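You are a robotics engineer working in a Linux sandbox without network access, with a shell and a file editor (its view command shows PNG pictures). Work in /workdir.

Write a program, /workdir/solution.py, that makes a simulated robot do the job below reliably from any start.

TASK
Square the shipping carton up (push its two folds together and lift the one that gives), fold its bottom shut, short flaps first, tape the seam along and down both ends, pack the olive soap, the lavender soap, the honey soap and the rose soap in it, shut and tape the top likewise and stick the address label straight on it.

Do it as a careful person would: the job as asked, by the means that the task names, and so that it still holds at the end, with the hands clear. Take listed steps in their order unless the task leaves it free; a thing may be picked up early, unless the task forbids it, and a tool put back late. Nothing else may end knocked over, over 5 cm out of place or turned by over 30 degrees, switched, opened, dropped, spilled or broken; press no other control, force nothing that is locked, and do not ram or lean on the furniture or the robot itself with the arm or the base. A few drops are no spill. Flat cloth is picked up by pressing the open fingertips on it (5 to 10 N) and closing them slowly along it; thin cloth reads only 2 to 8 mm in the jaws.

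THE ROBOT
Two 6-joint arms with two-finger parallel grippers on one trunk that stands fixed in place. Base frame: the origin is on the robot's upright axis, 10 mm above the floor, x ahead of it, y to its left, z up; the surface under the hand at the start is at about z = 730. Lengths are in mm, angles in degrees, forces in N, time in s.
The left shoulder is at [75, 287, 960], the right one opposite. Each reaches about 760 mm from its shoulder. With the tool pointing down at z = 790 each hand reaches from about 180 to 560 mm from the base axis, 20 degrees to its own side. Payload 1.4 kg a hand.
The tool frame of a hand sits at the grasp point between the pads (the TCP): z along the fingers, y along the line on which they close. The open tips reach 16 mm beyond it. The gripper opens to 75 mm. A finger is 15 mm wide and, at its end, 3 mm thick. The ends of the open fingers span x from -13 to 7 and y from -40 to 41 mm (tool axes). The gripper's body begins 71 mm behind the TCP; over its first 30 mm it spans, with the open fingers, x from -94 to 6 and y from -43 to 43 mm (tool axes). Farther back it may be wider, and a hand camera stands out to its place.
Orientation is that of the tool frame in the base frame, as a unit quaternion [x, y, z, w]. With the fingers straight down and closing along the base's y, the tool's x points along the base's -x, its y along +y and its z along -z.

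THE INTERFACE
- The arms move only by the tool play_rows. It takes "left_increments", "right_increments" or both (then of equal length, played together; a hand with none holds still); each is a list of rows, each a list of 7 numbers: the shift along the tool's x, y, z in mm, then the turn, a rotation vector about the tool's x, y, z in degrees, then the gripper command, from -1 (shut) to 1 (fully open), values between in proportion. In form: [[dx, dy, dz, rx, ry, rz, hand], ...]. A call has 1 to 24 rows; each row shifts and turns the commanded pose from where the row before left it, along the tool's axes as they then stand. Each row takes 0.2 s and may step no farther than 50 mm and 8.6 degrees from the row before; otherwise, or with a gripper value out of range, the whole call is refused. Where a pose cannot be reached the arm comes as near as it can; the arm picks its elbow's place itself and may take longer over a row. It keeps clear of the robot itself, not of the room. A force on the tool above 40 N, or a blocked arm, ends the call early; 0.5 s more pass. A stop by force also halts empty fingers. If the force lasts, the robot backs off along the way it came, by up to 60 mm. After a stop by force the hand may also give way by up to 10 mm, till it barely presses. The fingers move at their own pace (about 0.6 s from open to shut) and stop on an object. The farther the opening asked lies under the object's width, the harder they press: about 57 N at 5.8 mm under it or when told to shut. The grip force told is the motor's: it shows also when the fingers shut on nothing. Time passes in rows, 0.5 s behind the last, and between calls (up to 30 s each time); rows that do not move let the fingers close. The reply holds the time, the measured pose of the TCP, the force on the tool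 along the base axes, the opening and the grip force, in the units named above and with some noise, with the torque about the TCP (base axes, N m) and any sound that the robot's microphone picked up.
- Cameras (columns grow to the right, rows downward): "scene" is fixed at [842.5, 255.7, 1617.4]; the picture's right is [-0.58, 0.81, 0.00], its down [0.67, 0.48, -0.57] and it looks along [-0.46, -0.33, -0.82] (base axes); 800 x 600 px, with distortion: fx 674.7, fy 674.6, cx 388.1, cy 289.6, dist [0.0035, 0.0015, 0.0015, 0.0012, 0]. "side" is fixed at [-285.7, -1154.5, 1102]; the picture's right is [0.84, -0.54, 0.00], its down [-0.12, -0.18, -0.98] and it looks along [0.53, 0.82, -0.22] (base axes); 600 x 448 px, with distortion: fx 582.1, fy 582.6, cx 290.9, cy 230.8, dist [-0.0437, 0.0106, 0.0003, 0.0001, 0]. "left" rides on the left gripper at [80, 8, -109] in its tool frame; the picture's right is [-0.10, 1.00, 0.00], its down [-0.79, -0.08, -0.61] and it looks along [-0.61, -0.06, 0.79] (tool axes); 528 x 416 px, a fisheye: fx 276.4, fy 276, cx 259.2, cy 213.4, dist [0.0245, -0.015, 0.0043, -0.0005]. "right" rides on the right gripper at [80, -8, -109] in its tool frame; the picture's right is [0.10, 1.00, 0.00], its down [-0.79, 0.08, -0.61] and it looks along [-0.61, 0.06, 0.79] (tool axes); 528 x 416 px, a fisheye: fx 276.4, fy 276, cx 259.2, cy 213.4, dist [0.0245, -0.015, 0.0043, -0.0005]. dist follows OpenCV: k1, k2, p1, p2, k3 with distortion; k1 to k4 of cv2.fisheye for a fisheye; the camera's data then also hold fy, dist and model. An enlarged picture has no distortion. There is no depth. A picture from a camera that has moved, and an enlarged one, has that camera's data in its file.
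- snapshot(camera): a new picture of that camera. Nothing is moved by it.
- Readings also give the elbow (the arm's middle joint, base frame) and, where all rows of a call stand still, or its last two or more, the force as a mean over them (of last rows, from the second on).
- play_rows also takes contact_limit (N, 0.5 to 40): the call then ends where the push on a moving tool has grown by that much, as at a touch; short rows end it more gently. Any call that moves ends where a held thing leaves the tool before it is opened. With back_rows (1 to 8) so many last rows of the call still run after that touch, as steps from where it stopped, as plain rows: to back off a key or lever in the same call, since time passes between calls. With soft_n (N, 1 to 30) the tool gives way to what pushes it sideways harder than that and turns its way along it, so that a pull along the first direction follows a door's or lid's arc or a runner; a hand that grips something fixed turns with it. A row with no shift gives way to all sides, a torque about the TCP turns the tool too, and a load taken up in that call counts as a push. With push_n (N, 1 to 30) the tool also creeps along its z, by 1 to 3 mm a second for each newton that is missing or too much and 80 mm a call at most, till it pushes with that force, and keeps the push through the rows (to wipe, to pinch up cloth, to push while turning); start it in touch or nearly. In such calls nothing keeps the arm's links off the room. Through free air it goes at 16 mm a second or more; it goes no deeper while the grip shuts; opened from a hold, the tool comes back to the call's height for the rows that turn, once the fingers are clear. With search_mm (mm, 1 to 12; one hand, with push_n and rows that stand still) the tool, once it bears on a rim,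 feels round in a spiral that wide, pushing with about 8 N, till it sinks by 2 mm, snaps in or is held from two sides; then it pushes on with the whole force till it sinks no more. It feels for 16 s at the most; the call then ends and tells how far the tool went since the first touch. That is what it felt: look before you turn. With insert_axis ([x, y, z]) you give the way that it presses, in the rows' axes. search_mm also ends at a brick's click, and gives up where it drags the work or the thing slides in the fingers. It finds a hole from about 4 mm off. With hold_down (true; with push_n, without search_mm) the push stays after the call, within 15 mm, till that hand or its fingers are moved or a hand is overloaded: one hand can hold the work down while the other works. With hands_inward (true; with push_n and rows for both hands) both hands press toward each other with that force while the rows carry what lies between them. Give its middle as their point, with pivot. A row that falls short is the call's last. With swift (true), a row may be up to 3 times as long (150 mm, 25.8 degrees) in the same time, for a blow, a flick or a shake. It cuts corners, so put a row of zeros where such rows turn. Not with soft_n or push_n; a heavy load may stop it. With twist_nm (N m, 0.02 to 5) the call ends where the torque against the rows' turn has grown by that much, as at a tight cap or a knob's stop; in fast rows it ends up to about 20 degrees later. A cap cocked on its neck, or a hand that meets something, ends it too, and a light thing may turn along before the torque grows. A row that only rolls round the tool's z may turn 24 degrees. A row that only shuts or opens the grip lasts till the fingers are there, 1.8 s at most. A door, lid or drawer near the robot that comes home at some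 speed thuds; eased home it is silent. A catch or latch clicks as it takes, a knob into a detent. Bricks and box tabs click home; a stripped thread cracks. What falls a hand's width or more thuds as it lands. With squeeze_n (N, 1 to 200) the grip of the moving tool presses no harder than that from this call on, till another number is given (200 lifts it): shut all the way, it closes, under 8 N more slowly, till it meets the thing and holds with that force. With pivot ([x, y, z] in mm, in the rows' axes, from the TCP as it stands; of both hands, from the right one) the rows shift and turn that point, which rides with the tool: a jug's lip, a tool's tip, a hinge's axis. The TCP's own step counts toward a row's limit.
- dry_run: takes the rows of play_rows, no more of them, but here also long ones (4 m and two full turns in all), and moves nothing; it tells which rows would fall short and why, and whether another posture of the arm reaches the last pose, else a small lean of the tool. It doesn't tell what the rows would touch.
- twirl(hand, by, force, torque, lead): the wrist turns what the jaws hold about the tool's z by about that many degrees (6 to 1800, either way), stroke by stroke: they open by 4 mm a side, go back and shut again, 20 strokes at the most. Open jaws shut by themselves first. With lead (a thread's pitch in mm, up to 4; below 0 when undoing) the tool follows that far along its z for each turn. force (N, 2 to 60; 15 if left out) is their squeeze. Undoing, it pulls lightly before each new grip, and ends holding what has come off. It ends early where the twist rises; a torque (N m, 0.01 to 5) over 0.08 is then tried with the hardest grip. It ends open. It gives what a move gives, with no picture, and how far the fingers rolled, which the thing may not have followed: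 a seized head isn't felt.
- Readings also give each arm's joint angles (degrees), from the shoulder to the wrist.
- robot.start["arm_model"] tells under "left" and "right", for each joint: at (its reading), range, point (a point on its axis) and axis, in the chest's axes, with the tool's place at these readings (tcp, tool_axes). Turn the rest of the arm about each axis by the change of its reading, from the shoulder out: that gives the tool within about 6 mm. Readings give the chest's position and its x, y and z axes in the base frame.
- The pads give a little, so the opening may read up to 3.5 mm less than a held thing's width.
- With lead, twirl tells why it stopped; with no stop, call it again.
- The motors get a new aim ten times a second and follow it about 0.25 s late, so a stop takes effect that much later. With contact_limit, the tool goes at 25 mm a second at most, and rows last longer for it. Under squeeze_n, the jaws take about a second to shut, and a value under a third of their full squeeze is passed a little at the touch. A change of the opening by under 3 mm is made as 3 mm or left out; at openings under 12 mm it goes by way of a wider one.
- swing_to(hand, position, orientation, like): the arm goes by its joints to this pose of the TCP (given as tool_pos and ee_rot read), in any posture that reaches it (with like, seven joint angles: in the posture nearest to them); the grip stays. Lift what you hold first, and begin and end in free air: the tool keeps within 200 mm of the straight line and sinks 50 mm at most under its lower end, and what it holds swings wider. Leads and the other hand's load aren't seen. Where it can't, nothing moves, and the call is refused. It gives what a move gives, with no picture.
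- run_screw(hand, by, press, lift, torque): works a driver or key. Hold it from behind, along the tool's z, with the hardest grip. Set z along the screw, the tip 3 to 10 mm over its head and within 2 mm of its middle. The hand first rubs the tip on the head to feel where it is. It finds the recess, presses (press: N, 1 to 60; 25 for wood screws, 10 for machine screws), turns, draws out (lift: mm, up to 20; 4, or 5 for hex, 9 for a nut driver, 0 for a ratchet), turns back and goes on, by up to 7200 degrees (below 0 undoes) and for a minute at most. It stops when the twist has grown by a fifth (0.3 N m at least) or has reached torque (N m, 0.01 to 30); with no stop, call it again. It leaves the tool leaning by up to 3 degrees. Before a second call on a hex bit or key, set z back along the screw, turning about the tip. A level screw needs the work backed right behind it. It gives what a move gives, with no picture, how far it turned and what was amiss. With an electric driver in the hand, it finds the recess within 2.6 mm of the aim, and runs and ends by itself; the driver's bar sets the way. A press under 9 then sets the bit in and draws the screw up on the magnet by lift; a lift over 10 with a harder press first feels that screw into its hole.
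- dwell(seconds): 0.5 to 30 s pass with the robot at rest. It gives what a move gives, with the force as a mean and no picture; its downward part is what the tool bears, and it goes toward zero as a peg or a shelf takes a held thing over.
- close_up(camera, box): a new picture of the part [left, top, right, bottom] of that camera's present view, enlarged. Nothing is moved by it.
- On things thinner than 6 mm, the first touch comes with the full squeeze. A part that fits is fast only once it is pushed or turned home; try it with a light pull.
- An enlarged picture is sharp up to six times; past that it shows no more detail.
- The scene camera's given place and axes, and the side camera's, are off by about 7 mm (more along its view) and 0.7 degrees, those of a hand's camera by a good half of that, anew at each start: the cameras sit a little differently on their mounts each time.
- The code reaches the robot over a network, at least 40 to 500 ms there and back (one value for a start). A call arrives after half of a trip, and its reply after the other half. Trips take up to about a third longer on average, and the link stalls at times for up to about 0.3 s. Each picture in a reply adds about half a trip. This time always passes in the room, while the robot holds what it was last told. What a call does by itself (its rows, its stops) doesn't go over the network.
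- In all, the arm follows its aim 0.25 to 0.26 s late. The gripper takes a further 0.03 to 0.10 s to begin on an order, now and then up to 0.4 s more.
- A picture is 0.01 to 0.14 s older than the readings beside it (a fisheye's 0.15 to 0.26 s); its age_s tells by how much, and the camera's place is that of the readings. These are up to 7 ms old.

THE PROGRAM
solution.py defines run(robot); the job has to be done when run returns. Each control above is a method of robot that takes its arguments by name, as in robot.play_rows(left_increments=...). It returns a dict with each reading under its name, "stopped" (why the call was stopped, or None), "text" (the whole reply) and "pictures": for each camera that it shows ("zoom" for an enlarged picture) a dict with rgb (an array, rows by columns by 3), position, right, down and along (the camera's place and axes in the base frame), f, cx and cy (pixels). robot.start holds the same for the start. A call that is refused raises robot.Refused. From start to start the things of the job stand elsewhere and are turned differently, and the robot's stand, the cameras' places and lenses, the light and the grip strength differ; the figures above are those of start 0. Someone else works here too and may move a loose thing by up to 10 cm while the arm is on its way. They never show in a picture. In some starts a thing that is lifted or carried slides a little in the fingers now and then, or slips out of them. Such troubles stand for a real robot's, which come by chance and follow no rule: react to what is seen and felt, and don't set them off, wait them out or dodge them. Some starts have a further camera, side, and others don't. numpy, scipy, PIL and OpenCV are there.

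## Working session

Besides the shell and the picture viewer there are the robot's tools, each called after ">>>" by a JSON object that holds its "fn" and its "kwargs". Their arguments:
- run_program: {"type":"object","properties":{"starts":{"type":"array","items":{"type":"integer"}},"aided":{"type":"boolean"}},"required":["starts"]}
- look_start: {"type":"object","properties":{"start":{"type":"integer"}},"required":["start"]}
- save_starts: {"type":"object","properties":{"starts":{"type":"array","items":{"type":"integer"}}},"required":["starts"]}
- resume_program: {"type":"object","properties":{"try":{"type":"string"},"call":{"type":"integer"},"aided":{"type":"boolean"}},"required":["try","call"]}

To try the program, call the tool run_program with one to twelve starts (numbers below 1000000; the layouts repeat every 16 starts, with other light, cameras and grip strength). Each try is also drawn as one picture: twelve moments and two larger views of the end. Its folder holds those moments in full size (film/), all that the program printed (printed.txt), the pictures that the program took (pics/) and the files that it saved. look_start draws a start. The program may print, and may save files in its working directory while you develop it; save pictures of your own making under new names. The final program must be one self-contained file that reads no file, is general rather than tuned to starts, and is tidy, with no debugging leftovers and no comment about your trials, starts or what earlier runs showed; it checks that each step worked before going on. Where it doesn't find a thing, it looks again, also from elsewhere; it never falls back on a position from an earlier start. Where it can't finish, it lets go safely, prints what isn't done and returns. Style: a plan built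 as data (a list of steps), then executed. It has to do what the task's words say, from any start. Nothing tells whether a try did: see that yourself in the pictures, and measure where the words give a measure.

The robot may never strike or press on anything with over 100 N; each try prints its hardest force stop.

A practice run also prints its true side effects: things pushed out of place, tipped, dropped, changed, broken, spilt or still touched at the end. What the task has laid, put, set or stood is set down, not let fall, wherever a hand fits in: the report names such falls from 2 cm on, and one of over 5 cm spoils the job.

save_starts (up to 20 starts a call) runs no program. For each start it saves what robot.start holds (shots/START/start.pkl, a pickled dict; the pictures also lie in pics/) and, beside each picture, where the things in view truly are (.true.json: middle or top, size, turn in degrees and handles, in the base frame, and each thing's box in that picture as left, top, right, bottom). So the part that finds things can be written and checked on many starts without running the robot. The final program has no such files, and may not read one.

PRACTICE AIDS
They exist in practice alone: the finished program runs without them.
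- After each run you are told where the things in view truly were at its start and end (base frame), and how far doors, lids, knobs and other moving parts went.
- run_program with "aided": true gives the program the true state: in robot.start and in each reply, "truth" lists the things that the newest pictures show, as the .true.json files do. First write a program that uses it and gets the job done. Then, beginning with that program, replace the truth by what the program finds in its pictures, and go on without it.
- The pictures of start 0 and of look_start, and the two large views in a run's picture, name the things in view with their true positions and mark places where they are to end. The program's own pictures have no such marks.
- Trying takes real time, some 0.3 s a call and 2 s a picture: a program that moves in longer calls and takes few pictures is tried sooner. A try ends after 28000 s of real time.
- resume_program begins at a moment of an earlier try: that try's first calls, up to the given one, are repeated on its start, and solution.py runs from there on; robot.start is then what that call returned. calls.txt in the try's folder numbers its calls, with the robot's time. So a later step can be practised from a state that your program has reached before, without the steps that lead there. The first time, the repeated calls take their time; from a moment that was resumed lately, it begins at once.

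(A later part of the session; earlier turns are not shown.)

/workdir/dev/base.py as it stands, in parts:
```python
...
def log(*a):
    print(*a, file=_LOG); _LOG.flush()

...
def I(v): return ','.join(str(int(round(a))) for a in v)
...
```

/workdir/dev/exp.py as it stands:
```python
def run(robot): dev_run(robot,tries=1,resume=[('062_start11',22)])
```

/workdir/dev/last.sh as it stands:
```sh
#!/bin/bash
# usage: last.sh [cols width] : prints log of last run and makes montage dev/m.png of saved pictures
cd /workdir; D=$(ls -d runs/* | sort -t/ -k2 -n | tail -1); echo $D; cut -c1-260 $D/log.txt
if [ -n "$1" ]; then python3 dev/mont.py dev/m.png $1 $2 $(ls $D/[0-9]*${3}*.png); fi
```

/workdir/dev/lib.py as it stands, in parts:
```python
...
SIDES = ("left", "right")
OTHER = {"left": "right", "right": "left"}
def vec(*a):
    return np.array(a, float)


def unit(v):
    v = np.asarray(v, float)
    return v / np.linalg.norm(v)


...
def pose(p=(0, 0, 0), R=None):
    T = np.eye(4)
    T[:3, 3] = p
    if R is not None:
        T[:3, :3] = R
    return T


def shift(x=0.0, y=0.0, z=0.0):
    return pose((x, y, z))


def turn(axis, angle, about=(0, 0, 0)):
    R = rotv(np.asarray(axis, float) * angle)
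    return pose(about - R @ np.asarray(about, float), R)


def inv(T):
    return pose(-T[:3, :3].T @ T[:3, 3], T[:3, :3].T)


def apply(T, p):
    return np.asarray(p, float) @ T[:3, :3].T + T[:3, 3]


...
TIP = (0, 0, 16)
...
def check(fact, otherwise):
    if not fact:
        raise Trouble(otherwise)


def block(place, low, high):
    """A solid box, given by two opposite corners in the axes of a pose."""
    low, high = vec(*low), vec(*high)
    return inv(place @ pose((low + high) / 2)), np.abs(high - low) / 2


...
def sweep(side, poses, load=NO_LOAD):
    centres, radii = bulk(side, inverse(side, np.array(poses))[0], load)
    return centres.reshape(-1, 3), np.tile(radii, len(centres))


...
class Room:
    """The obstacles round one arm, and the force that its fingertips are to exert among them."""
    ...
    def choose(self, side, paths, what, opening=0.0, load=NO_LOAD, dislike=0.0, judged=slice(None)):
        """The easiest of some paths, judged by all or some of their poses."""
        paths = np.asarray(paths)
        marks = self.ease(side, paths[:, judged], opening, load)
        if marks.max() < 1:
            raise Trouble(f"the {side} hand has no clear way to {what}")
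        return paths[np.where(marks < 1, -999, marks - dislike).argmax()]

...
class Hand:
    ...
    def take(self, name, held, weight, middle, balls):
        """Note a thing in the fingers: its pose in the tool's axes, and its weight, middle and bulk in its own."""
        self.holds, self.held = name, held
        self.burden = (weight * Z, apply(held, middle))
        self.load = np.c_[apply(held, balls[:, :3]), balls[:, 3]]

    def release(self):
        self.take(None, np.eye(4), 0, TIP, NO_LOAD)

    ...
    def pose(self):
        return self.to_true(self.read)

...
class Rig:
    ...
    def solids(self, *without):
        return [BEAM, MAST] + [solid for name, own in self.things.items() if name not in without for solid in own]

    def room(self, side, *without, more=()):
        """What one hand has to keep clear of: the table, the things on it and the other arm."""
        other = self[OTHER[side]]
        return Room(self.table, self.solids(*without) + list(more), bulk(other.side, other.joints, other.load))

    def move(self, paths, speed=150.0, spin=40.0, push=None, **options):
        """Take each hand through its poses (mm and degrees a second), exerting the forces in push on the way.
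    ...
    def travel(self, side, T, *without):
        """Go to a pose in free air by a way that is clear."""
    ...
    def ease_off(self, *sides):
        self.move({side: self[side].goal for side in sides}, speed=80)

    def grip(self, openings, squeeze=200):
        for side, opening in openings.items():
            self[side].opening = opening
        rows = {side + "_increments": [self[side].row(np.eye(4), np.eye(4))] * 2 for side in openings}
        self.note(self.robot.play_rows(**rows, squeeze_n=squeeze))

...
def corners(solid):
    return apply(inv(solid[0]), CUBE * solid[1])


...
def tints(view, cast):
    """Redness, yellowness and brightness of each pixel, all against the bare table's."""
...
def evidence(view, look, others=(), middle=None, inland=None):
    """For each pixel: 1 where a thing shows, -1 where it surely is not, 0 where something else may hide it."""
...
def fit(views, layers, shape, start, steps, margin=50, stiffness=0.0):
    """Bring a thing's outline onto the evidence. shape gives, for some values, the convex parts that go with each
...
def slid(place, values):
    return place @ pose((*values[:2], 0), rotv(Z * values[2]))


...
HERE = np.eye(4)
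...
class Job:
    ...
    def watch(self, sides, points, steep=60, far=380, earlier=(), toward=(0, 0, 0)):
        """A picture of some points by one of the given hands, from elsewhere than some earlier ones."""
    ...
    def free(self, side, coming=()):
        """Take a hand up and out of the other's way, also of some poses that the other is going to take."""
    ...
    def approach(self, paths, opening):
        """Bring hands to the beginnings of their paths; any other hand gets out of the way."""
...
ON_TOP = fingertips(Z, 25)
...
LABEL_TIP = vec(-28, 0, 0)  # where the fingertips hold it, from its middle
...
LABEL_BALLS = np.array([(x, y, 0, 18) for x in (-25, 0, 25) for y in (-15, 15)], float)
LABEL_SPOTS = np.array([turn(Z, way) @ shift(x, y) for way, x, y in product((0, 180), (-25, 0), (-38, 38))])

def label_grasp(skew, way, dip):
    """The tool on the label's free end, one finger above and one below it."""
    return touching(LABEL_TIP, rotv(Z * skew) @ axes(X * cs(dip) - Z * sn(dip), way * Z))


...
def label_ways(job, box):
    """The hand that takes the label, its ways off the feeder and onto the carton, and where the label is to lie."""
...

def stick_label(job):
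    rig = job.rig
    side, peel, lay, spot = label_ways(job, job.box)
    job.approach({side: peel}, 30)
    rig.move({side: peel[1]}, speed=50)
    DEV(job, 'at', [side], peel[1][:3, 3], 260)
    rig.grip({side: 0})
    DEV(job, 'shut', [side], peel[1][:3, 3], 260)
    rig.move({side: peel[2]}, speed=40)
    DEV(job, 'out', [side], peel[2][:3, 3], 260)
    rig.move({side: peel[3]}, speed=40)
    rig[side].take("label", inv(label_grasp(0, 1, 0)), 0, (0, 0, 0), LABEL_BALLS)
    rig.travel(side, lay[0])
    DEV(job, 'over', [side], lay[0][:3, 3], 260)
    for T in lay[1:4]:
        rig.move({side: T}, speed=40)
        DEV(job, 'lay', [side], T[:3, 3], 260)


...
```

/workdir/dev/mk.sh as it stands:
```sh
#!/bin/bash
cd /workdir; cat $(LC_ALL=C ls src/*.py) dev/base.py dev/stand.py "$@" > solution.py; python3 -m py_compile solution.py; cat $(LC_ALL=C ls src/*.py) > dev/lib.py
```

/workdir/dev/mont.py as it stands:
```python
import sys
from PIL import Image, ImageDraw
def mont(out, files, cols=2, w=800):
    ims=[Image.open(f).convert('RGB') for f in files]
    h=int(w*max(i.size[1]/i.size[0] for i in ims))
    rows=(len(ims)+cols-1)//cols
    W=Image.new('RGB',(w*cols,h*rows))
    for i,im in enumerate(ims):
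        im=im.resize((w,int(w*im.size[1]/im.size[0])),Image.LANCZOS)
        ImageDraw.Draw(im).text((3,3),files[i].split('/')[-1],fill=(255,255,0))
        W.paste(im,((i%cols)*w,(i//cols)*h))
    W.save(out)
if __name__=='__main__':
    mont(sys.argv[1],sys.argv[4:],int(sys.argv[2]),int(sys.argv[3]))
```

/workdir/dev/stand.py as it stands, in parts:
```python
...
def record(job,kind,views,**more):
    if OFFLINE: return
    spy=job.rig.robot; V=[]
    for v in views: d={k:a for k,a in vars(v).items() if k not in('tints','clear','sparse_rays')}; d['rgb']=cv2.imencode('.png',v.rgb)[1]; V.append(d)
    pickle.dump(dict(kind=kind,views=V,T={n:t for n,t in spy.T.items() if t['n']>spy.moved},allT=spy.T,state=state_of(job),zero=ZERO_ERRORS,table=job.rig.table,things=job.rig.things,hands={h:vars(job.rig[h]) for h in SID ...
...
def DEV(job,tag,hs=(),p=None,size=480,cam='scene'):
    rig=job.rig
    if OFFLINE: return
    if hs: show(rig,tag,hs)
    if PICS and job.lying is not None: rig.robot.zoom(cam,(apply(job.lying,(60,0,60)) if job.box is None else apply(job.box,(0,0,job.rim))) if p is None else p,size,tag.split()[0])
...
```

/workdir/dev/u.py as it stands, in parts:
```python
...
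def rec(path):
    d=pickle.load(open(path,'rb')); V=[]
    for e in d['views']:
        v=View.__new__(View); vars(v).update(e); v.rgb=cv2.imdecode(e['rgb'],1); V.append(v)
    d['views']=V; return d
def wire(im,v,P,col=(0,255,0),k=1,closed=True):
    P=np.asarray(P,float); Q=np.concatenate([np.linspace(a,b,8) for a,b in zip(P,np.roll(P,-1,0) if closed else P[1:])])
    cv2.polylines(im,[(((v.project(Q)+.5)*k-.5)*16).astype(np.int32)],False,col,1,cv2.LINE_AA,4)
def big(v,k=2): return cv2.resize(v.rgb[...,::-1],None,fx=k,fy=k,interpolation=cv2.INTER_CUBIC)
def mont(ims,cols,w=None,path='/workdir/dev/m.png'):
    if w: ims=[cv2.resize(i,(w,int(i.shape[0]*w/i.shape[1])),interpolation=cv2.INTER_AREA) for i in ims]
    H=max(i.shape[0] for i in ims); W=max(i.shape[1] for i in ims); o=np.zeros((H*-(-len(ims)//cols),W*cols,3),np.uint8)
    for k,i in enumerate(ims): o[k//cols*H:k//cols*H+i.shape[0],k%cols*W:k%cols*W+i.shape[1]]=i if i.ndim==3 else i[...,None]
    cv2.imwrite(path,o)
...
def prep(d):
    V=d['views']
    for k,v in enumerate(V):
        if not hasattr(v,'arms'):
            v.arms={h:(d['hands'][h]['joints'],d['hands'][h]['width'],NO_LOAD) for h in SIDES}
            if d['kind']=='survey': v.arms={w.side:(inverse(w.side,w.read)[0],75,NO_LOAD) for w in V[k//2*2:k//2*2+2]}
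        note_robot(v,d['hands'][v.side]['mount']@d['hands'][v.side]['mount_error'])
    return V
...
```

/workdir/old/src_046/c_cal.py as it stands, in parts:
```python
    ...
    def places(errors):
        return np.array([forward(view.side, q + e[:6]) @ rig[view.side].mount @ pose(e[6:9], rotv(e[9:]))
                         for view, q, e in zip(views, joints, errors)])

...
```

```bash
cd /workdir && cat > /tmp/e.py <<'EOF'
import sys; sys.path.insert(0,'dev'); from ed import *
fn('j_label','stick_label','''def label_seat(job, side, seat):
    """See, by the other hand's camera, how far the label has slid and turned in the fingers."""
    hand = job.rig[side]
    flat, across = hand.pose @ seat, unit(np.cross(Z, seat[2, :3]))

    def sheet(values):
        return apply(flat @ turn(across, values[3], LABEL_TIP) @ slid(pose(LABEL_TIP), values), corners(SHEET) - LABEL_TIP)

    view = job.watch([OTHER[side]], sheet((30, 0, 0, 40)), 54, 280, toward=0.6 * flat[:3, 0])
    values, shown, amiss = fit([view], [[evidence(view, paper_look)]], lambda v: [[sheet(v)]], (0, 0, 0, 40), (3, 3, 4, 5),
                               stiffness=vec(30, 30, 10, 5))
    record(job, 'seat', [view], flat=flat); log('  label seat', I(10 * values), round(shown, 2), round(amiss, 2))
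    check(shown > 0.25 and amiss < 0.15, "the label is not in the fingers")
    return slid(pose(LABEL_TIP), values) @ pose(-LABEL_TIP)


def dab_way(room, side, spot, places):
    """A fingertip's poses over the label and at some places on it."""
    ways = spot @ np.array([shift(*places[0], 50)] + [shift(x, y) for x, y in places]) @ ON_TOP[::3, None]
    return room.choose(side, ways, "the label", dislike=30 * ON_TOP[::3, 2, 2], judged=(0, 1, -1))


def stick_label(job):
    rig = job.rig
    side, peel, lay, spot = label_ways(job, job.box)
    hand, other = rig[side], OTHER[side]
    job.approach({side: peel}, 30)
    rig.move({side: peel[1]}, speed=50)
    rig.grip({side: 0})
    rig.move({side: peel[2:]}, speed=40)
    seat = inv(lay[3]) @ spot @ shift(0, 0, 4)
    hand.take("label", inv(label_grasp(0, 1, 0)), 0, (0, 0, 0), LABEL_BALLS)
    rig.travel(side, lay[0])
    hand.release()
    lay = spot @ inv(label_seat(job, side, seat)) @ inv(spot) @ lay
    press = dab_way(Room(rig.table, rig.solids("carton"), sweep(side, lay[:4])), other, spot, [(28, 0)])
    rig.move({side: lay[:4]}, speed=40)
    rig.grip({other: 0})
    rig.travel(other, press[0])
    rig.move({other: shift(0, 0, 12) @ press[1]}, speed=60)
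    rig.move({other: press[1]}, speed=30)
    rig.move({other: press[1]}, push={other: (-4 * Z, TIP)})
    DEV(job, 'press', SIDES, spot[:3, 3], 260)
    rig.grip({side: 12})
    DEV(job, 'open', SIDES, spot[:3, 3], 260)
    rig.move({side: lay[4]}, speed=30)
    DEV(job, 'off', SIDES, spot[:3, 3], 260)
    rig.move({side: lay[5]}, speed=60)
    DEV(job, 'up', SIDES, spot[:3, 3], 260)
    rig.ease_off(other)
    rig.move({other: press[0]})
    job.free(side, press)
    dabs = dab_way(rig.room(other, "carton"), other, spot, DABS)
    rig.travel(other, dabs[0])
    rig.move({other: [shift(0, 0, up) @ T for T in dabs[1:] for up in (10, 0, 0, 0, 0, 10)]}, speed=120,
             push={other: (np.outer((0, 0, 4, 4, 0, 0) * len(DABS), -Z), TIP)})
    DEV(job, 'dabbed', SIDES, spot[:3, 3], 260)
    rig.move({other: shift(0, 0, 50) @ dabs[-1]})
    job.free(other)
    DEV(job, 'done', SIDES, spot[:3, 3], 260)
''')
sub('j_label','LABEL_SPOTS =','''SHEET = block(HERE, (-45, -30, -0.5), (45, 30, 0.5))
DABS = [(x, y * (-1)**k) for k, x in enumerate((36, 12, -12, -36)) for y in (-20, 0, 20)]
LABEL_SPOTS =''')
EOF
python3 /tmp/e.py; echo "def run(robot): dev_run(robot,tries=1,resume=[('063_start11',26)])" > dev/exp.py; dev/mk.sh dev/exp.py; sed -n 568,572p runs/063_start11/calls.txt | cut -c1-100
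```

```text
568 1001.5 s dwell
569 1001.7 s snapshot
570 1003.1 s dwell
571 1007.0 s play_rows
572 1008.3 s play_rows
```

>>> {"fn": "resume_program", "kwargs": {"try": "063_start11", "call": 570, "aided": true}}

```text
start 11: the program ran to its end; ended at 1075 s after 36 calls; force stops 0; side effects: none; picture: runs/064_start11/film.png
truly, at the start (base frame, mm): shipping carton middle [442.0, -265.0, 733.0], turned -53.0 degrees; olive soap middle [426.0, -40.0, 748.0], turned 149.0 degrees; shipping carton inside top [411.0, -289.0, 810.0], turned -53.0 degrees; lavender soap middle [389.0, 200.0, 748.0], turned -176.0 degrees; honey soap middle [569.0, 176.0, 748.0], turned 146.0 degrees; rose soap middle [340.0, 56.0, 748.0], turned -107.0 degrees; address label middle [612.0, 9.0, 806.0], turned -130.0 degrees; shipping carton left bottom flap middle [357.0, -285.0, 740.0], turned to 0.0 degrees (shut 90.0, open 0.0); shipping carton left wall middle [421.0, -237.0, 740.0], turned to 2.0 degrees (shut 90.0, open 0.0); shipping carton front bottom flap middle [375.0, -315.0, 733.0], turned to 0.0 degrees (shut 90.0, open 0.0); shipping carton left top flap middle [485.0, -189.0, 740.0], turned to 0.0 degrees (shut 90.0, open 0.0); shipping carton front top flap middle [509.0, -214.0, 733.0], turned to 0.0 degrees (shut 90.0, open 0.0); shipping carton back bottom flap middle [466.0, -435.0, 742.0], turned to 0.0 degrees (shut 90.0, open 0.0); shipping carton back wall middle [533.0, -384.0, 742.0], turned to 178.0 degrees (shut 90.0, open 0.0); shipping carton back top flap middle [600.0, -334.0, 742.0], turned to 0.0 degrees (shut 90.0, open 0.0); shipping carton right bottom flap middle [490.0, -461.0, 736.0], turned to -0.0 degrees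 (shut 90.0, open 0.0)
truly, at the end (base frame, mm): shipping carton middle [495.0, -128.0, 779.0], turned -53.0 degrees; honey soap middle [482.0, -205.0, 788.0], turned 126.0 degrees; address label middle [391.0, -177.0, 826.0], turned -140.0 degrees; shipping carton back top flap middle [407.0, -202.0, 824.0], turned to 90.2 degrees (shut 90.0, open 0.0); shipping carton back wall middle [377.0, -225.0, 779.0], turned to 92.6 degrees (shut 90.0, open 0.0); shipping carton right top flap middle [479.0, -236.0, 821.0], turned to 89.9 degrees (shut 90.0, open 0.0); shipping carton left top flap middle [393.0, -117.0, 821.0], turned to 89.9 degrees (shut 90.0, open 0.0); shipping carton front top flap middle [465.0, -151.0, 824.0], turned to 90.2 degrees (shut 90.0, open 0.0); shipping carton right wall middle [503.0, -266.0, 779.0], turned to 87.4 degrees (shut 90.0, open 0.0); shipping carton back bottom flap middle [407.0, -202.0, 733.0], turned to 90.0 degrees (shut 90.0, open 0.0); shipping carton left wall middle [369.0, -87.0, 779.0], turned to 87.4 degrees (shut 90.0, open 0.0); shipping carton right bottom flap middle [479.0, -236.0, 737.0], turned to 89.7 degrees (shut 90.0, open 0.0); shipping carton left bottom flap middle [393.0, -117.0, 737.0], turned to 89.7 degrees (shut 90.0, open 0.0); shipping carton front bottom flap middle [465.0, -151.0, 733.0], turned to 90.0 degrees (shut 90.0, open 0.0); red tape gun middle [391.0, -624.0, 760.0], turned 10.0 degrees
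truly, parts that move: shipping carton left bottom flap turns from 90 (shut) to 0 (open) degrees: 0 at the start, 0 to 89.8 on the way, 89.7 at the end; shipping carton left wall turns from 90 (shut) to 0 (open) degrees: 2 at the start, 2 to 87.4 on the way, 87.4 at the end; shipping carton front bottom flap turns from 90 (shut) to 0 (open) degrees: 0 at the start, 0 to 90.1 on the way, 90 at the end; shipping carton left top flap turns from 90 (shut) to 0 (open) degrees: 0 at the start, 0 to 101 on the way, 89.9 at the end; shipping carton front top flap turns from 90 (shut) to 0 (open) degrees: 0 at the start, -0.6 to 90.3 on the way, 90.2 at the end; shipping carton back bottom flap turns from 90 (shut) to 0 (open) degrees: 0 at the start, 0 to 90.1 on the way, 90 at the end; shipping carton back wall turns from 90 (shut) to 0 (open) degrees: 178 at the start, 92.6 to 178 on the way, 92.6 at the end; shipping carton back top flap turns from 90 (shut) to 0 (open) degrees: 0 at the start, 0 to 90.3 on the way, 90.2 at the end
```

```bash
cd /workdir && dev/last.sh 3 500
```

```text
runs/064_start11
#26 [570] 1003s stick the label on
  label left [ 0 -1 15] 0 22
  label seat 0,-22,-30,375 0.62 0.0
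[586] press |l 376,-143,843 e1,-1,1 1d F0,0,1 M5,4,0 w0.3 |r 420,-206,842 e-2,5,2 2d F-2,1,2 M2,0,-1 w0.0
[588] open |l 378,-145,847 e3,-2,4 1d F0,-1,0 M-4,-1,-6 w12.4 |r 420,-205,842 e-3,6,2 2d F1,0,5 M7,3,0 w0.0
[590] off |l 356,-120,845 e1,0,-2 1d F2,-2,-2 M6,3,-2 w12.4 |r 420,-205,842 e-3,6,2 2d F2,0,6 M-1,0,-3 w0.0
[592] up |l 346,-111,889 e1,-2,1 1d F2,-2,-1 M-2,-3,-4 w12.4 |r 420,-205,842 e-3,6,2 2d F2,0,6 M1,1,2 w0.0
[601] dabbed |l 298,300,1033 e2,0,1 1d F0,-1,1 M-1,-1,0 w12.4 |r 358,-157,853 e-1,2,-4 0d F1,0,-1 M4,0,0 w0.0
[604] done |l 298,300,1033 e2,0,1 1d F1,-1,0 M-1,-2,2 w12.4 |r 298,-299,1029 e1,1,-2 1d F-1,1,-1 M2,-5,-5 w0.0
#27 [606] end
```

View /workdir/dev/m.png

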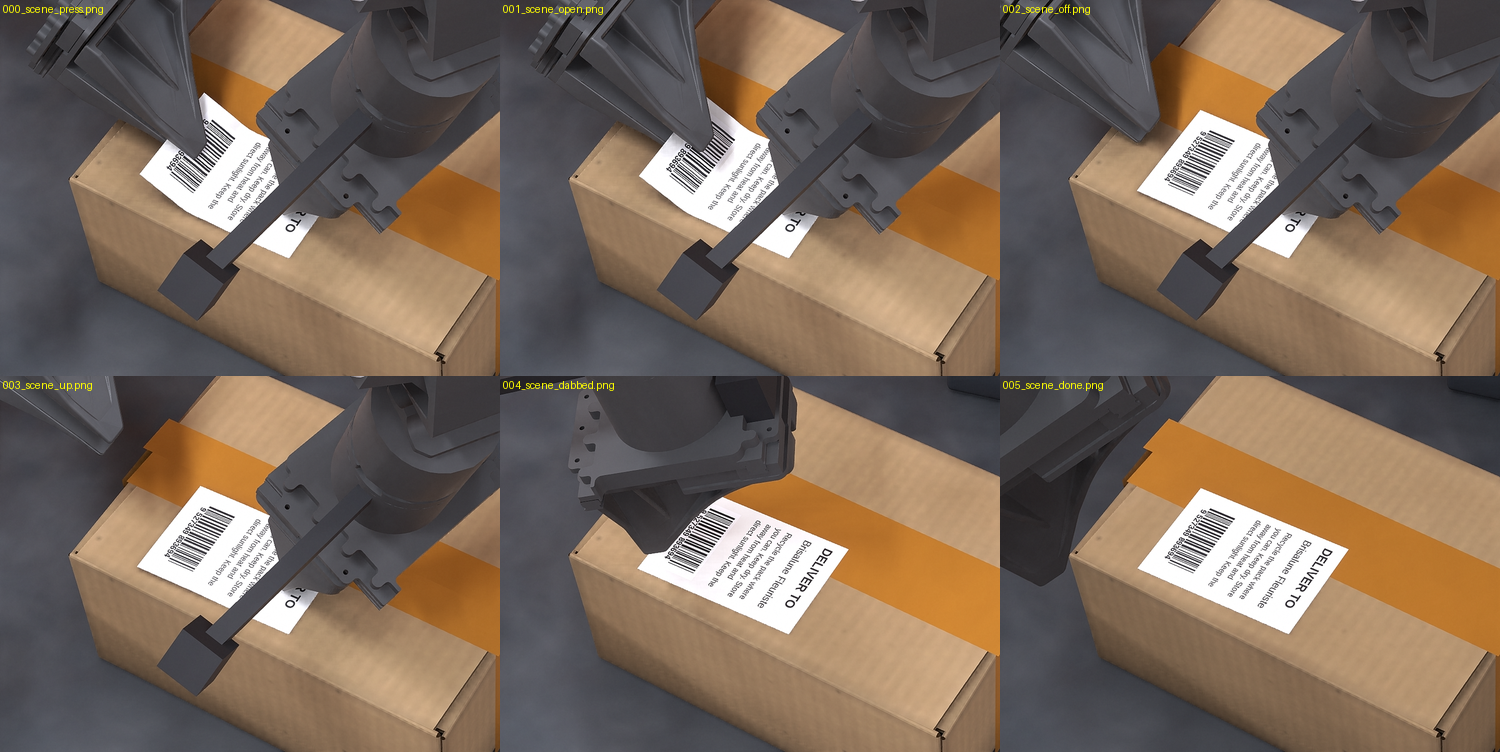

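```bash
cd /workdir && cat dev/u.py | head -60
```

```text
import sys,os; sys.path.insert(0,'/workdir/dev')
from lib import *
import pickle,glob
np.set_printoptions(precision=1,suppress=True,linewidth=200)
def views(path):
    out=[]
    for d in pickle.load(open(path,'rb')):
        v=View.__new__(View); vars(v).update(d); out.append(v)
    return out
def plan_view(v,F,xr,yr,z,res=0.5,grid=20):
    xs=np.arange(xr[0],xr[1],res); ys=np.arange(yr[1],yr[0],-res)
    G=np.stack([*np.meshgrid(xs,ys),np.full((len(ys),len(xs)),float(z))],-1)
    im=v.sample(apply(F,G))[...,::-1].copy(); o=im.copy()
    if grid:
        for x in range(int(np.ceil(xr[0]/grid))*grid,xr[1],grid):
            u=int(round((x-xr[0])/res)); cv2.line(o,(u,0),(u,9999),(0,255,0) if x else (0,255,255)); cv2.putText(im,str(x),(u+1,10),0,.33,(255,255,255))
        for y in range(int(np.ceil(yr[0]/grid))*grid,yr[1],grid):
            u=int(round((yr[1]-y)/res)); cv2.line(o,(0,u),(9999,u),(0,255,0) if y else (0,255,255)); cv2.putText(im,str(y),(1,u-1),0,.33,(255,255,255))
    return cv2.addWeighted(im,.75,o,.25,0)
def why(side,P,solids,opening=0,other=None,load=NO_LOAD):
    q,m=inverse(side,np.array(P)); print('q',q,'margin',m)
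    print('solids',[Room(0,[s]).clearance(side,q,opening,load).round() for s in solids], 'other',Room(0,[],other).clearance(side,q,opening,load).round())
def rec(path):
    d=pickle.load(open(path,'rb')); V=[]
    for e in d['views']:
        v=View.__new__(View); vars(v).update(e); v.rgb=cv2.imdecode(e['rgb'],1); V.append(v)
    d['views']=V; return d
def wire(im,v,P,col=(0,255,0),k=1,closed=True):
    P=np.asarray(P,float); Q=np.concatenate([np.linspace(a,b,8) for a,b in zip(P,np.roll(P,-1,0) if closed else P[1:])])
    cv2.polylines(im,[(((v.project(Q)+.5)*k-.5)*16).astype(np.int32)],False,col,1,cv2.LINE_AA,4)
def big(v,k=2): return cv2.resize(v.rgb[...,::-1],None,fx=k,fy=k,interpolation=cv2.INTER_CUBIC)
def mont(ims,cols,w=None,path='/workdir/dev/m.png'):
    if w: ims=[cv2.resize(i,(w,int(i.shape[0]*w/i.shape[1])),interpolation=cv2.INTER_AREA) for i in ims]
    H=max(i.shape[0] for i in ims); W=max(i.shape[1] for i in ims); o=np.zeros((H*-(-len(ims)//cols),W*cols,3),np.uint8)
    for k,i in enumerate(ims): o[k//cols*H:k//cols*H+i.shape[0],k%cols*W:k%cols*W+i.shape[1]]=i if i.ndim==3 else i[...,None]
    cv2.imwrite(path,o)
def tpose(t): return pose(t['centre'],rotv(Z*t['yaw']))
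def top(t): s=vec(*t['size'])/2; return apply(tpose(t),[s*(a,b,1) for a,b in ((-1,-1),(1,-1),(1,1),(-1,1))])
import types,time,warnings; warnings.simplefilter('ignore')
def prep(d):
    V=d['views']
    for k,v in enumerate(V):
        if not hasattr(v,'arms'):
            v.arms={h:(d['hands'][h]['joints'],d['hands'][h]['width'],NO_LOAD) for h in SIDES}
            if d['kind']=='survey': v.arms={w.side:(inverse(w.side,w.read)[0],75,NO_LOAD) for w in V[k//2*2:k//2*2+2]}
        note_robot(v,d['hands'][v.side]['mount']@d['hands'][v.side]['mount_error'])
    return V
def truths(d,T=None):
    T=T or d['allT']; o={}
    for n,t in T.items():
        k={'front wall':'carton','red tape gun':'gun','address label':'label','carton leaflet':'leaflet'}.get(n,n.split()[0] if n.endswith('soap') and 'goal' not in n else None)
        if k: o[k]=pose((*(t['handles'][0] if k=='gun' else t['centre'])[:2],d['table']),rotv(Z*(t['yaw']+90*(k in('label','leaflet')))))
    return o
def I(v): return ','.join(str(int(round(a))) for a in v)
def draw(im,v,solids,col=(0,255,0),k=1):
    for s in solids:
        c=corners(s)
        for f in ((0,1,3,2),(4,5,7,6),(0,1,5,4),(2,3,7,6)): wire(im,v,c[list(f)],col,k)
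import lib; lib.log_fit=lib.log=lambda *a:None
```

```bash
cd /workdir && cat > dev/t11.py <<'EOF'
from u import *
ims=[]
for p in sys.argv[1:]:
    d=rec(p); v=prep(d)[0]; v.tints=tints(v,d['state']['scene']['casts'][v.side]); flat=d['flat']; side=OTHER[v.side]
    L=evidence(v,paper_look)
    def sheet(values): return apply(flat @ turn(Y, values[3], LABEL_TIP) @ slid(pose(LABEL_TIP), values), corners(SHEET) - LABEL_TIP)
    im=big(v); wire(im,v,sheet((0,-2.2,-3,37.5))[[0,2,6,4]],k=2); wire(im,v,sheet((0,0,0,37.5))[[0,2,6,4]],(0,0,255),k=2)
    ims+=[im[200:700,250:850],cv2.resize(((L+1)*127).astype(np.uint8),None,fx=2,fy=2)[200:700,250:850]]
mont(ims,2)
EOF
cd dev; python3 t11.py ../runs/064_start11/rec*seat.pkl
```

```text
(no output)
```

View /workdir/dev/m.png

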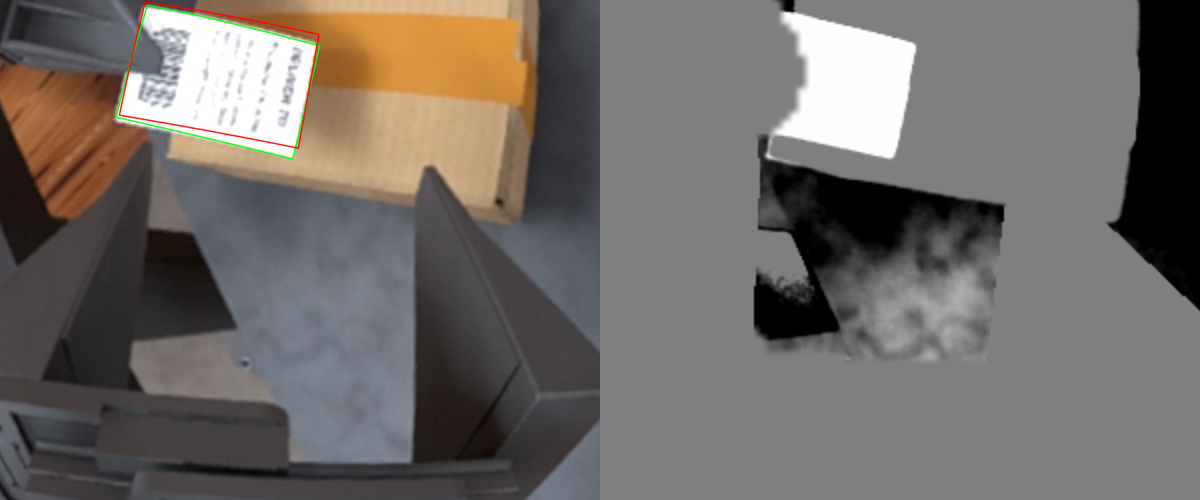

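```bash
cd /workdir && cat >> dev/t11.py <<'EOF'
for st in ((30,30,10,5),(3,3,20,1),(3,3,8,1),(0,0,0,0)):
    print(st,fit([v],[[L]],lambda a:[[sheet(a)]],(0,0,0,40),(3,3,4,5),stiffness=vec(*st)))
    for off in (6,-10): print('   ',off,fit([v],[[L]],lambda a:[[sheet(a-vec(0,0,off,0))]],(0,0,0,40),(3,3,4,5),stiffness=vec(*st))[0])
EOF
cd dev; python3 t11.py ../runs/064_start11/rec*seat.pkl; cd ..; cat src/h_turn.py src/i_soap.py
```

```text
(30, 30, 10, 5) (array([ 0. , -2.2, -3. , 37.5]), np.float64(0.6228532423935483), np.float64(0.0))
    6 [ 0.   0.   0.  34.4]
    -10 [  0.1  -1.8 -13.5  36.7]
(3, 3, 20, 1) (array([ 0. , -4.4, -1. , 33.6]), np.float64(0.6164845808871986), np.float64(0.0))
    6 [ 1.7 -2.4  0.  25.5]
    -10 [  0.   -5.  -10.   35.3]
(3, 3, 8, 1) (array([ 0.2, -3.2, -3.5, 30. ]), np.float64(0.6198426334111365), np.float64(0.0))
    6 [ 1.7 -2.4  0.  25.5]
    -10 [  0.7  -3.  -13.6  30.8]
(0, 0, 0, 0) (array([ 5.5, -3.3, -8.2, 15.3]), np.float64(0.6215706587491128), np.float64(0.0))
    6 [ 4.4 -3.  -2.  18. ]
    -10 [ 10.8  -4.6 -19.5   6.2]


# ---------------------------------------------------------------- turning the carton over

END_TIPS = {side: pose(114 * out) @ fingertips(out, 8) for side, out in zip(SIDES, (-X, X))}
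AXLE = vec(0, -50, 108)  # held here between two fingertips, the carton swings round by its own weight
ROLL = np.array([shift(0, y, 108 * cs(a) + 129 * sn(a) + clear) @ turn(X, -a) @ pose(-AXLE) for a, y, clear in
                 ((0, -50, 0), (25, -58, 5), (50, -68, 14), (63, -31, 8), (76, 5, 5), (90, 40, 2))])
ROLL_STOPS = np.array([pose(apply(T, AXLE), rotv(X * a)) for T, a in zip(ROLL, (22, 0, -22, -22, -22, -22))])
ROLLED = shift(0, 17, 0)
ROLL_ROOM = carried(ROLL, BOX_BODY[::2]).reshape(-1, 3)


def clasp_ways(rig, boxes, stops, without=()):
    """Ways for two fingertips that take the carton by its ends and lead the line between them through some poses."""
    rooms = [Room(rig.table, rig.solids("carton", *without) + [block(box, (-98, -79, 0), (98, 79, 171))])
             for box in (boxes[0], *boxes, boxes[-1])]
    paths = {}
    for side, out in zip(SIDES, (-X, X)):
        ways = np.array([stops[0] @ pose(24 * out), *stops, stops[-1] @ pose(24 * out)]) @ END_TIPS[side][:, None]
        keep = inverse(side, ways)[1].min(1) > 1
        marks = np.min([room.ease(side, ways[keep, k:k + 1]) for k, room in enumerate(rooms)], axis=0)
        check(marks.max(initial=0) > 6, f"no clear way leads the {side} hand to the carton's end")
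        paths[side] = ways[keep][(np.where(marks > 6, marks, -99) - 15 * END_TIPS[side][keep, :3, 2] @ out).argmax()]
    return paths


def clasp(job, boxes, stops):
    rig, paths = job.rig, clasp_ways(job.rig, boxes, stops)
    along = np.array([stops[0], *stops, stops[-1]])[:, :3, 0]
    job.approach(paths, 0)
    for part, force, speed in ((1, 0, 40), (1, 9, 20), (slice(2, -1), 9, 60), (-2, 0, 40), (-1, 0, 80)):
        pushes = {side: (s * force * along[part], TIP) for side, s in zip(SIDES, (1, -1))}
        poses = {side: path[part].copy() for side, path in paths.items()}
        for side in SIDES:
            poses[side][..., :3, 3] += pushes[side][0] / 3
        rig.move(poses, speed=speed, spin=30, push=pushes)
        if speed == 60: DEV(job, 'clasp', SIDES, stops[-1][:3, 3], 550)


def shove_way(box, target, held=AXLE):
    boxes = np.array([blend(box, target, s) for s in (0, 0.5, 1)])
    return boxes, boxes @ pose(held)


def rehearse_turn(job, box, without=()):
    check(distance(apply(box, ROLL_ROOM), job.rig.solids("carton", *without)).min() > 10, "there is no room to roll the carton")
    clasp_ways(job.rig, box @ ROLL, box @ ROLL_STOPS, without)
    stand_way(job, box @ ROLLED, BOX_HALF, without)


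def shove_box(job):
    """Slide the carton to where it can be turned over, unless it stands there."""
    for _ in range(3):
        with suppress(Trouble):
            return rehearse_turn(job, job.box)
        clasp(job, *shove_way(job.box, job.sites["turn"]))
        job.box = job.sites["turn"]
        job.see_carton()
    raise Trouble("the carton does not follow the hands")


def see_stance(job):
    """Tell by the tape on its end which way up the carton is."""
    job.see_carton()
    for side, out in (("right", 1), ("left", -1))[::1 - 2 * (job.attempt % 2)]:
        with suppress(Trouble):
            points = apply(job.box, [(114 * out, y, z) for y in (-50, 50) for z in (25, 145)])
            view = job.watch([side], points, 35, 300, toward=out * job.box[:3, 0])
            shares = {rim: taped_share(view, job.box @ bottom @ end_face(90 - 90 * out), (12, 20, 28)) for rim, bottom in
                      ((RIM_BOTTOM_UP, shift(0, 0, 171)), (RIM_SIDE, shift(0, 85, 79) @ turn(X, -90)), (RIM_UPRIGHT, turn(X, 180)))}
            record(job, 'stance', [view])
            if max(shares.values()) > 0.6:
                job.rim = max(shares, key=lambda rim: (shares[rim], rim == job.rim))
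                return job.note_box(flaps=[90 * (job.rim == RIM_BOTTOM_UP)] * 4)
    raise Trouble("it is not to be seen which way up the carton is")


def roll_box(job):
    """Roll the carton onto its side, its opening toward the robot."""
    if job.rim != RIM_BOTTOM_UP:
        return
    shove_box(job)
    clasp(job, job.box @ ROLL, job.box @ ROLL_STOPS)
    job.box, job.rim, job.shear = job.box @ ROLLED, RIM_SIDE, 90
    see_stance(job)
    check(job.rim != RIM_BOTTOM_UP, "the carton has not rolled")


def right_box(job):
    """Stand the carton on its shut bottom."""
    if job.rim == RIM_SIDE:
        job.box, job.rim = lift_flap(job, job.box, BOX_HALF), RIM_UPRIGHT
        see_stance(job)
    check(job.rim == RIM_UPRIGHT, "the carton has not come upright")


# ---------------------------------------------------------------- the soaps

SOAPS = tuple(SOAP_HUES)
SOAP_OUTLINE = np.array([(x, y, 16) for x in (-44, 0, 44) for y in (-26.5, 0, 26.5)])
SOAP_BALLS = np.array([(x, y, 16, 17) for x in (-30, 0, 30) for y in (-12, 12)])
BERTHS = [shift(0, 0, z) @ turn(Z, way) @ shift(54, 0, 0) for z in (8, 41) for way in (0, 180)]  # two piles of two
HALF_TURNS = np.array([HERE, turn(Z, 180)])
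CANTS = vec(0, -8, 8, -15, 15)
PITCHES = (0, -15, -30, -45, 15)


def soap_grasp(pitch, along=0, height=25):
    return pose((along, 0, height), rotv(Y * -pitch) @ axes(-Z, -Y))


PACK_GRASP = soap_grasp(19, -13, 28)


def canted(grasp, cants=CANTS):
    return np.array([turn(X, cant, (0, 0, 20)) @ grasp for cant in cants])


def grasp_marks(room, side, soaps, grasp):
    """A grasp from either end and with the jaws level or a little canted, and a mark for each at each of some soaps."""
    grasps = (HALF_TURNS[:, None] @ canted(grasp)).reshape(-1, 4, 4)
    low = (np.reshape(soaps, (-1, 1, 4, 4)) @ grasps).reshape(-1, 4, 4)
    marks = room.ease(side, np.stack([shift(0, 0, 60) @ low, low], 1), 68).reshape(-1, len(grasps))
    return grasps, np.where(marks < 2, -99, marks - np.tile(np.abs(CANTS), 2) / 2)


def take_soap(job, side, name, grasp, level_grasp):
    rig, hand = job.rig, job.rig[side]
    job.free(OTHER[side])
    job.hover(side, name, grasp, 68)
    rig.move({side: job.scene[name] @ grasp}, speed=80)
    rig.grip({side: 0}, squeeze=35)
    check(48 < hand.width < 57, f"the {name} soap is not in the fingers")
    job.scene.forget(name)
    hand.take(name, inv(level_grasp), 1.6, (0, 0, 16), SOAP_BALLS)
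    rig.move({side: shift(0, 0, 50) @ hand.goal}, speed=100)


def leave_soap(job, side, low, above):
    rig, hand = job.rig, job.rig[side]
    rig.travel(side, shift(0, 0, above) @ low)
    check(hand.width > 45, f"the {hand.holds} soap has slipped from the fingers")
    rig.move({side: shift(0, 0, 20) @ low}, speed=110)
    rig.move({side: low}, speed=40)
    DEV(job, 'leave', (), low[:3, 3], 400)
    hand.release()
    rig.grip({side: 62})
    rig.move({side: shift(0, 0, above) @ low}, speed=120)


def free_spots(job, name, zones=()):
    """Places within the left hand's reach where a soap has room, outside some zones; the nearest come first."""
    rig = job.rig
    middles = grid(np.arange(200, 660, 20), np.arange(-450, 560, 20), rig.table).reshape(-1, 3)
    spots = np.array([pose(p, R) for R in (rotv(Z * yaw) for yaw in range(-90, 90, 20)) for p in middles])
    spots = spots[from_base("left", spots) < 620]
    outlines = carried(spots, SOAP_OUTLINE)
    spots = spots[(distance(outlines, rig.solids(name)).min(1) > 25) & (distance(outlines, zones).min(1) > 12)
                  & (job.scene.inland(outlines).min(1) > 25)]
    return spots[np.argsort(np.linalg.norm((spots - job.scene[name])[:, :2, 3], axis=1))[:900]]


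def within_reach(job, side, name):
    room = Room(job.rig.table, job.rig.solids(name))
    return any(grasp_marks(room, side, job.scene[name], soap_grasp(pitch))[1].max() > -50 for pitch in PITCHES)


def shift_soap(job, name, spots, worth):
    """Put a soap down at the best of some places that a hand can bring it to."""
    rig, best = job.rig, (-np.inf, None)
    room = Room(rig.table, rig.solids(name))
    for side, pitch in product(SIDES, PITCHES):
        grasps, first = grasp_marks(room, side, job.scene[name], soap_grasp(pitch))
        order = np.argsort(-worth)
        order = order[inverse(side, spots[order, None] @ grasps[::len(CANTS)])[1].max(1) > 8][:80]
        if first.max() < -50 or not len(order):
            continue
        marks = grasp_marks(room, side, spots[order], soap_grasp(pitch))[1]
        marks = np.where(marks < -50, -np.inf, marks + first.max() + worth[order, None] - abs(pitch) / 15)
        if marks.max() > best[0]:
            k, way = np.unravel_index(marks.argmax(), marks.shape)
            best = (marks.max(), side, pitch, grasps[first.argmax()], grasps[way], spots[order[k]])
    check(best[1], f"no hand can move the {name} soap")
    _, side, pitch, take, put, spot = best
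    log('  shift', name, side[0], '->', I(spot[:2, 3]), pitch)
    take_soap(job, side, name, take, soap_grasp(pitch))
    leave_soap(job, side, shift(0, 0, 1.5) @ spot @ put, 50)
    job.scene.note(name, spot)


def left_marks(job, name, spots, grasp):
    return grasp_marks(Room(job.rig.table, job.rig.solids(name)), "left", spots, grasp)[1].max(1, initial=-99)


def fetch_soap(job, name, grasp):
    """Lay a soap where the left hand can take it with some grasp."""
    spots = free_spots(job, name)
    marks = left_marks(job, name, spots, grasp)
    shift_soap(job, name, spots[marks > 8], (marks - np.linspace(0, 5, len(spots)))[marks > 8])


PACKINGS = np.array(list(product((19, 14, 24), range(-20, 21, 4), range(-12, 13, 4))))  # pitch, cant, off the middle
PACK_POSES = np.array([[shift(0, y, 1.5 + 22 * abs(sn(cant))) @ berth @ canted(soap_grasp(pitch, -13, 28), [cant])[0]
                        for pitch, cant, y in PACKINGS] for berth in BERTHS])


def berth_pose(rig, box, k, least=-8):
    """The grasp with which a soap is set down in the carton, and the tool's pose then."""
    low = box @ PACK_POSES[k]
    sides = wall_solids(box, RIM_UPRIGHT) + carton_solids(box, RIM_UPRIGHT, (-4, -4, -4, -4))[1:]
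    marks = Room(rig.table, rig.solids("carton", *SOAPS) + sides).ease("left", np.stack([shift(0, 0, 130) @ low, low], 1), 62)
    best = (marks - np.abs(PACKINGS - (19, 0, 0)) @ (0.1, 0.5, 0.33)).argmax()
    if least < 0: log('  berth', I(PACKINGS[best]), round(marks[best]))
    check(marks[best] > least, "no hand has a clear way to the carton's floor")
    return soap_grasp(PACKINGS[best, 0], -13, 28), low[best]


def pack(job, count):
    """Pack the next soap: the first on the list, unless that one could not be taken."""
    rig, scene = job.rig, job.scene
    if len(job.packed) >= count:
        return
    left = [name for name in SOAPS if name not in job.packed]
    name = left[max(0, job.attempt - 1) % len(left)]
    job.see(name)
    room = Room(rig.table, rig.solids(name))
    grasp, low = berth_pose(rig, job.box, len(job.packed))
    if grasp_marks(room, "left", scene[name], grasp)[1].max() < 3:
        fetch_soap(job, name, grasp)
    grasps, marks = grasp_marks(room, "left", scene[name], grasp)
    check(marks.max() > -50, f"no hand can take the {name} soap")
    take_soap(job, "left", name, grasps[marks.argmax()], grasp)
    leave_soap(job, "left", low, rig.table + 220 - low[2, 3])
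    job.packed.append(name)
    job.see_carton(["left"])
```

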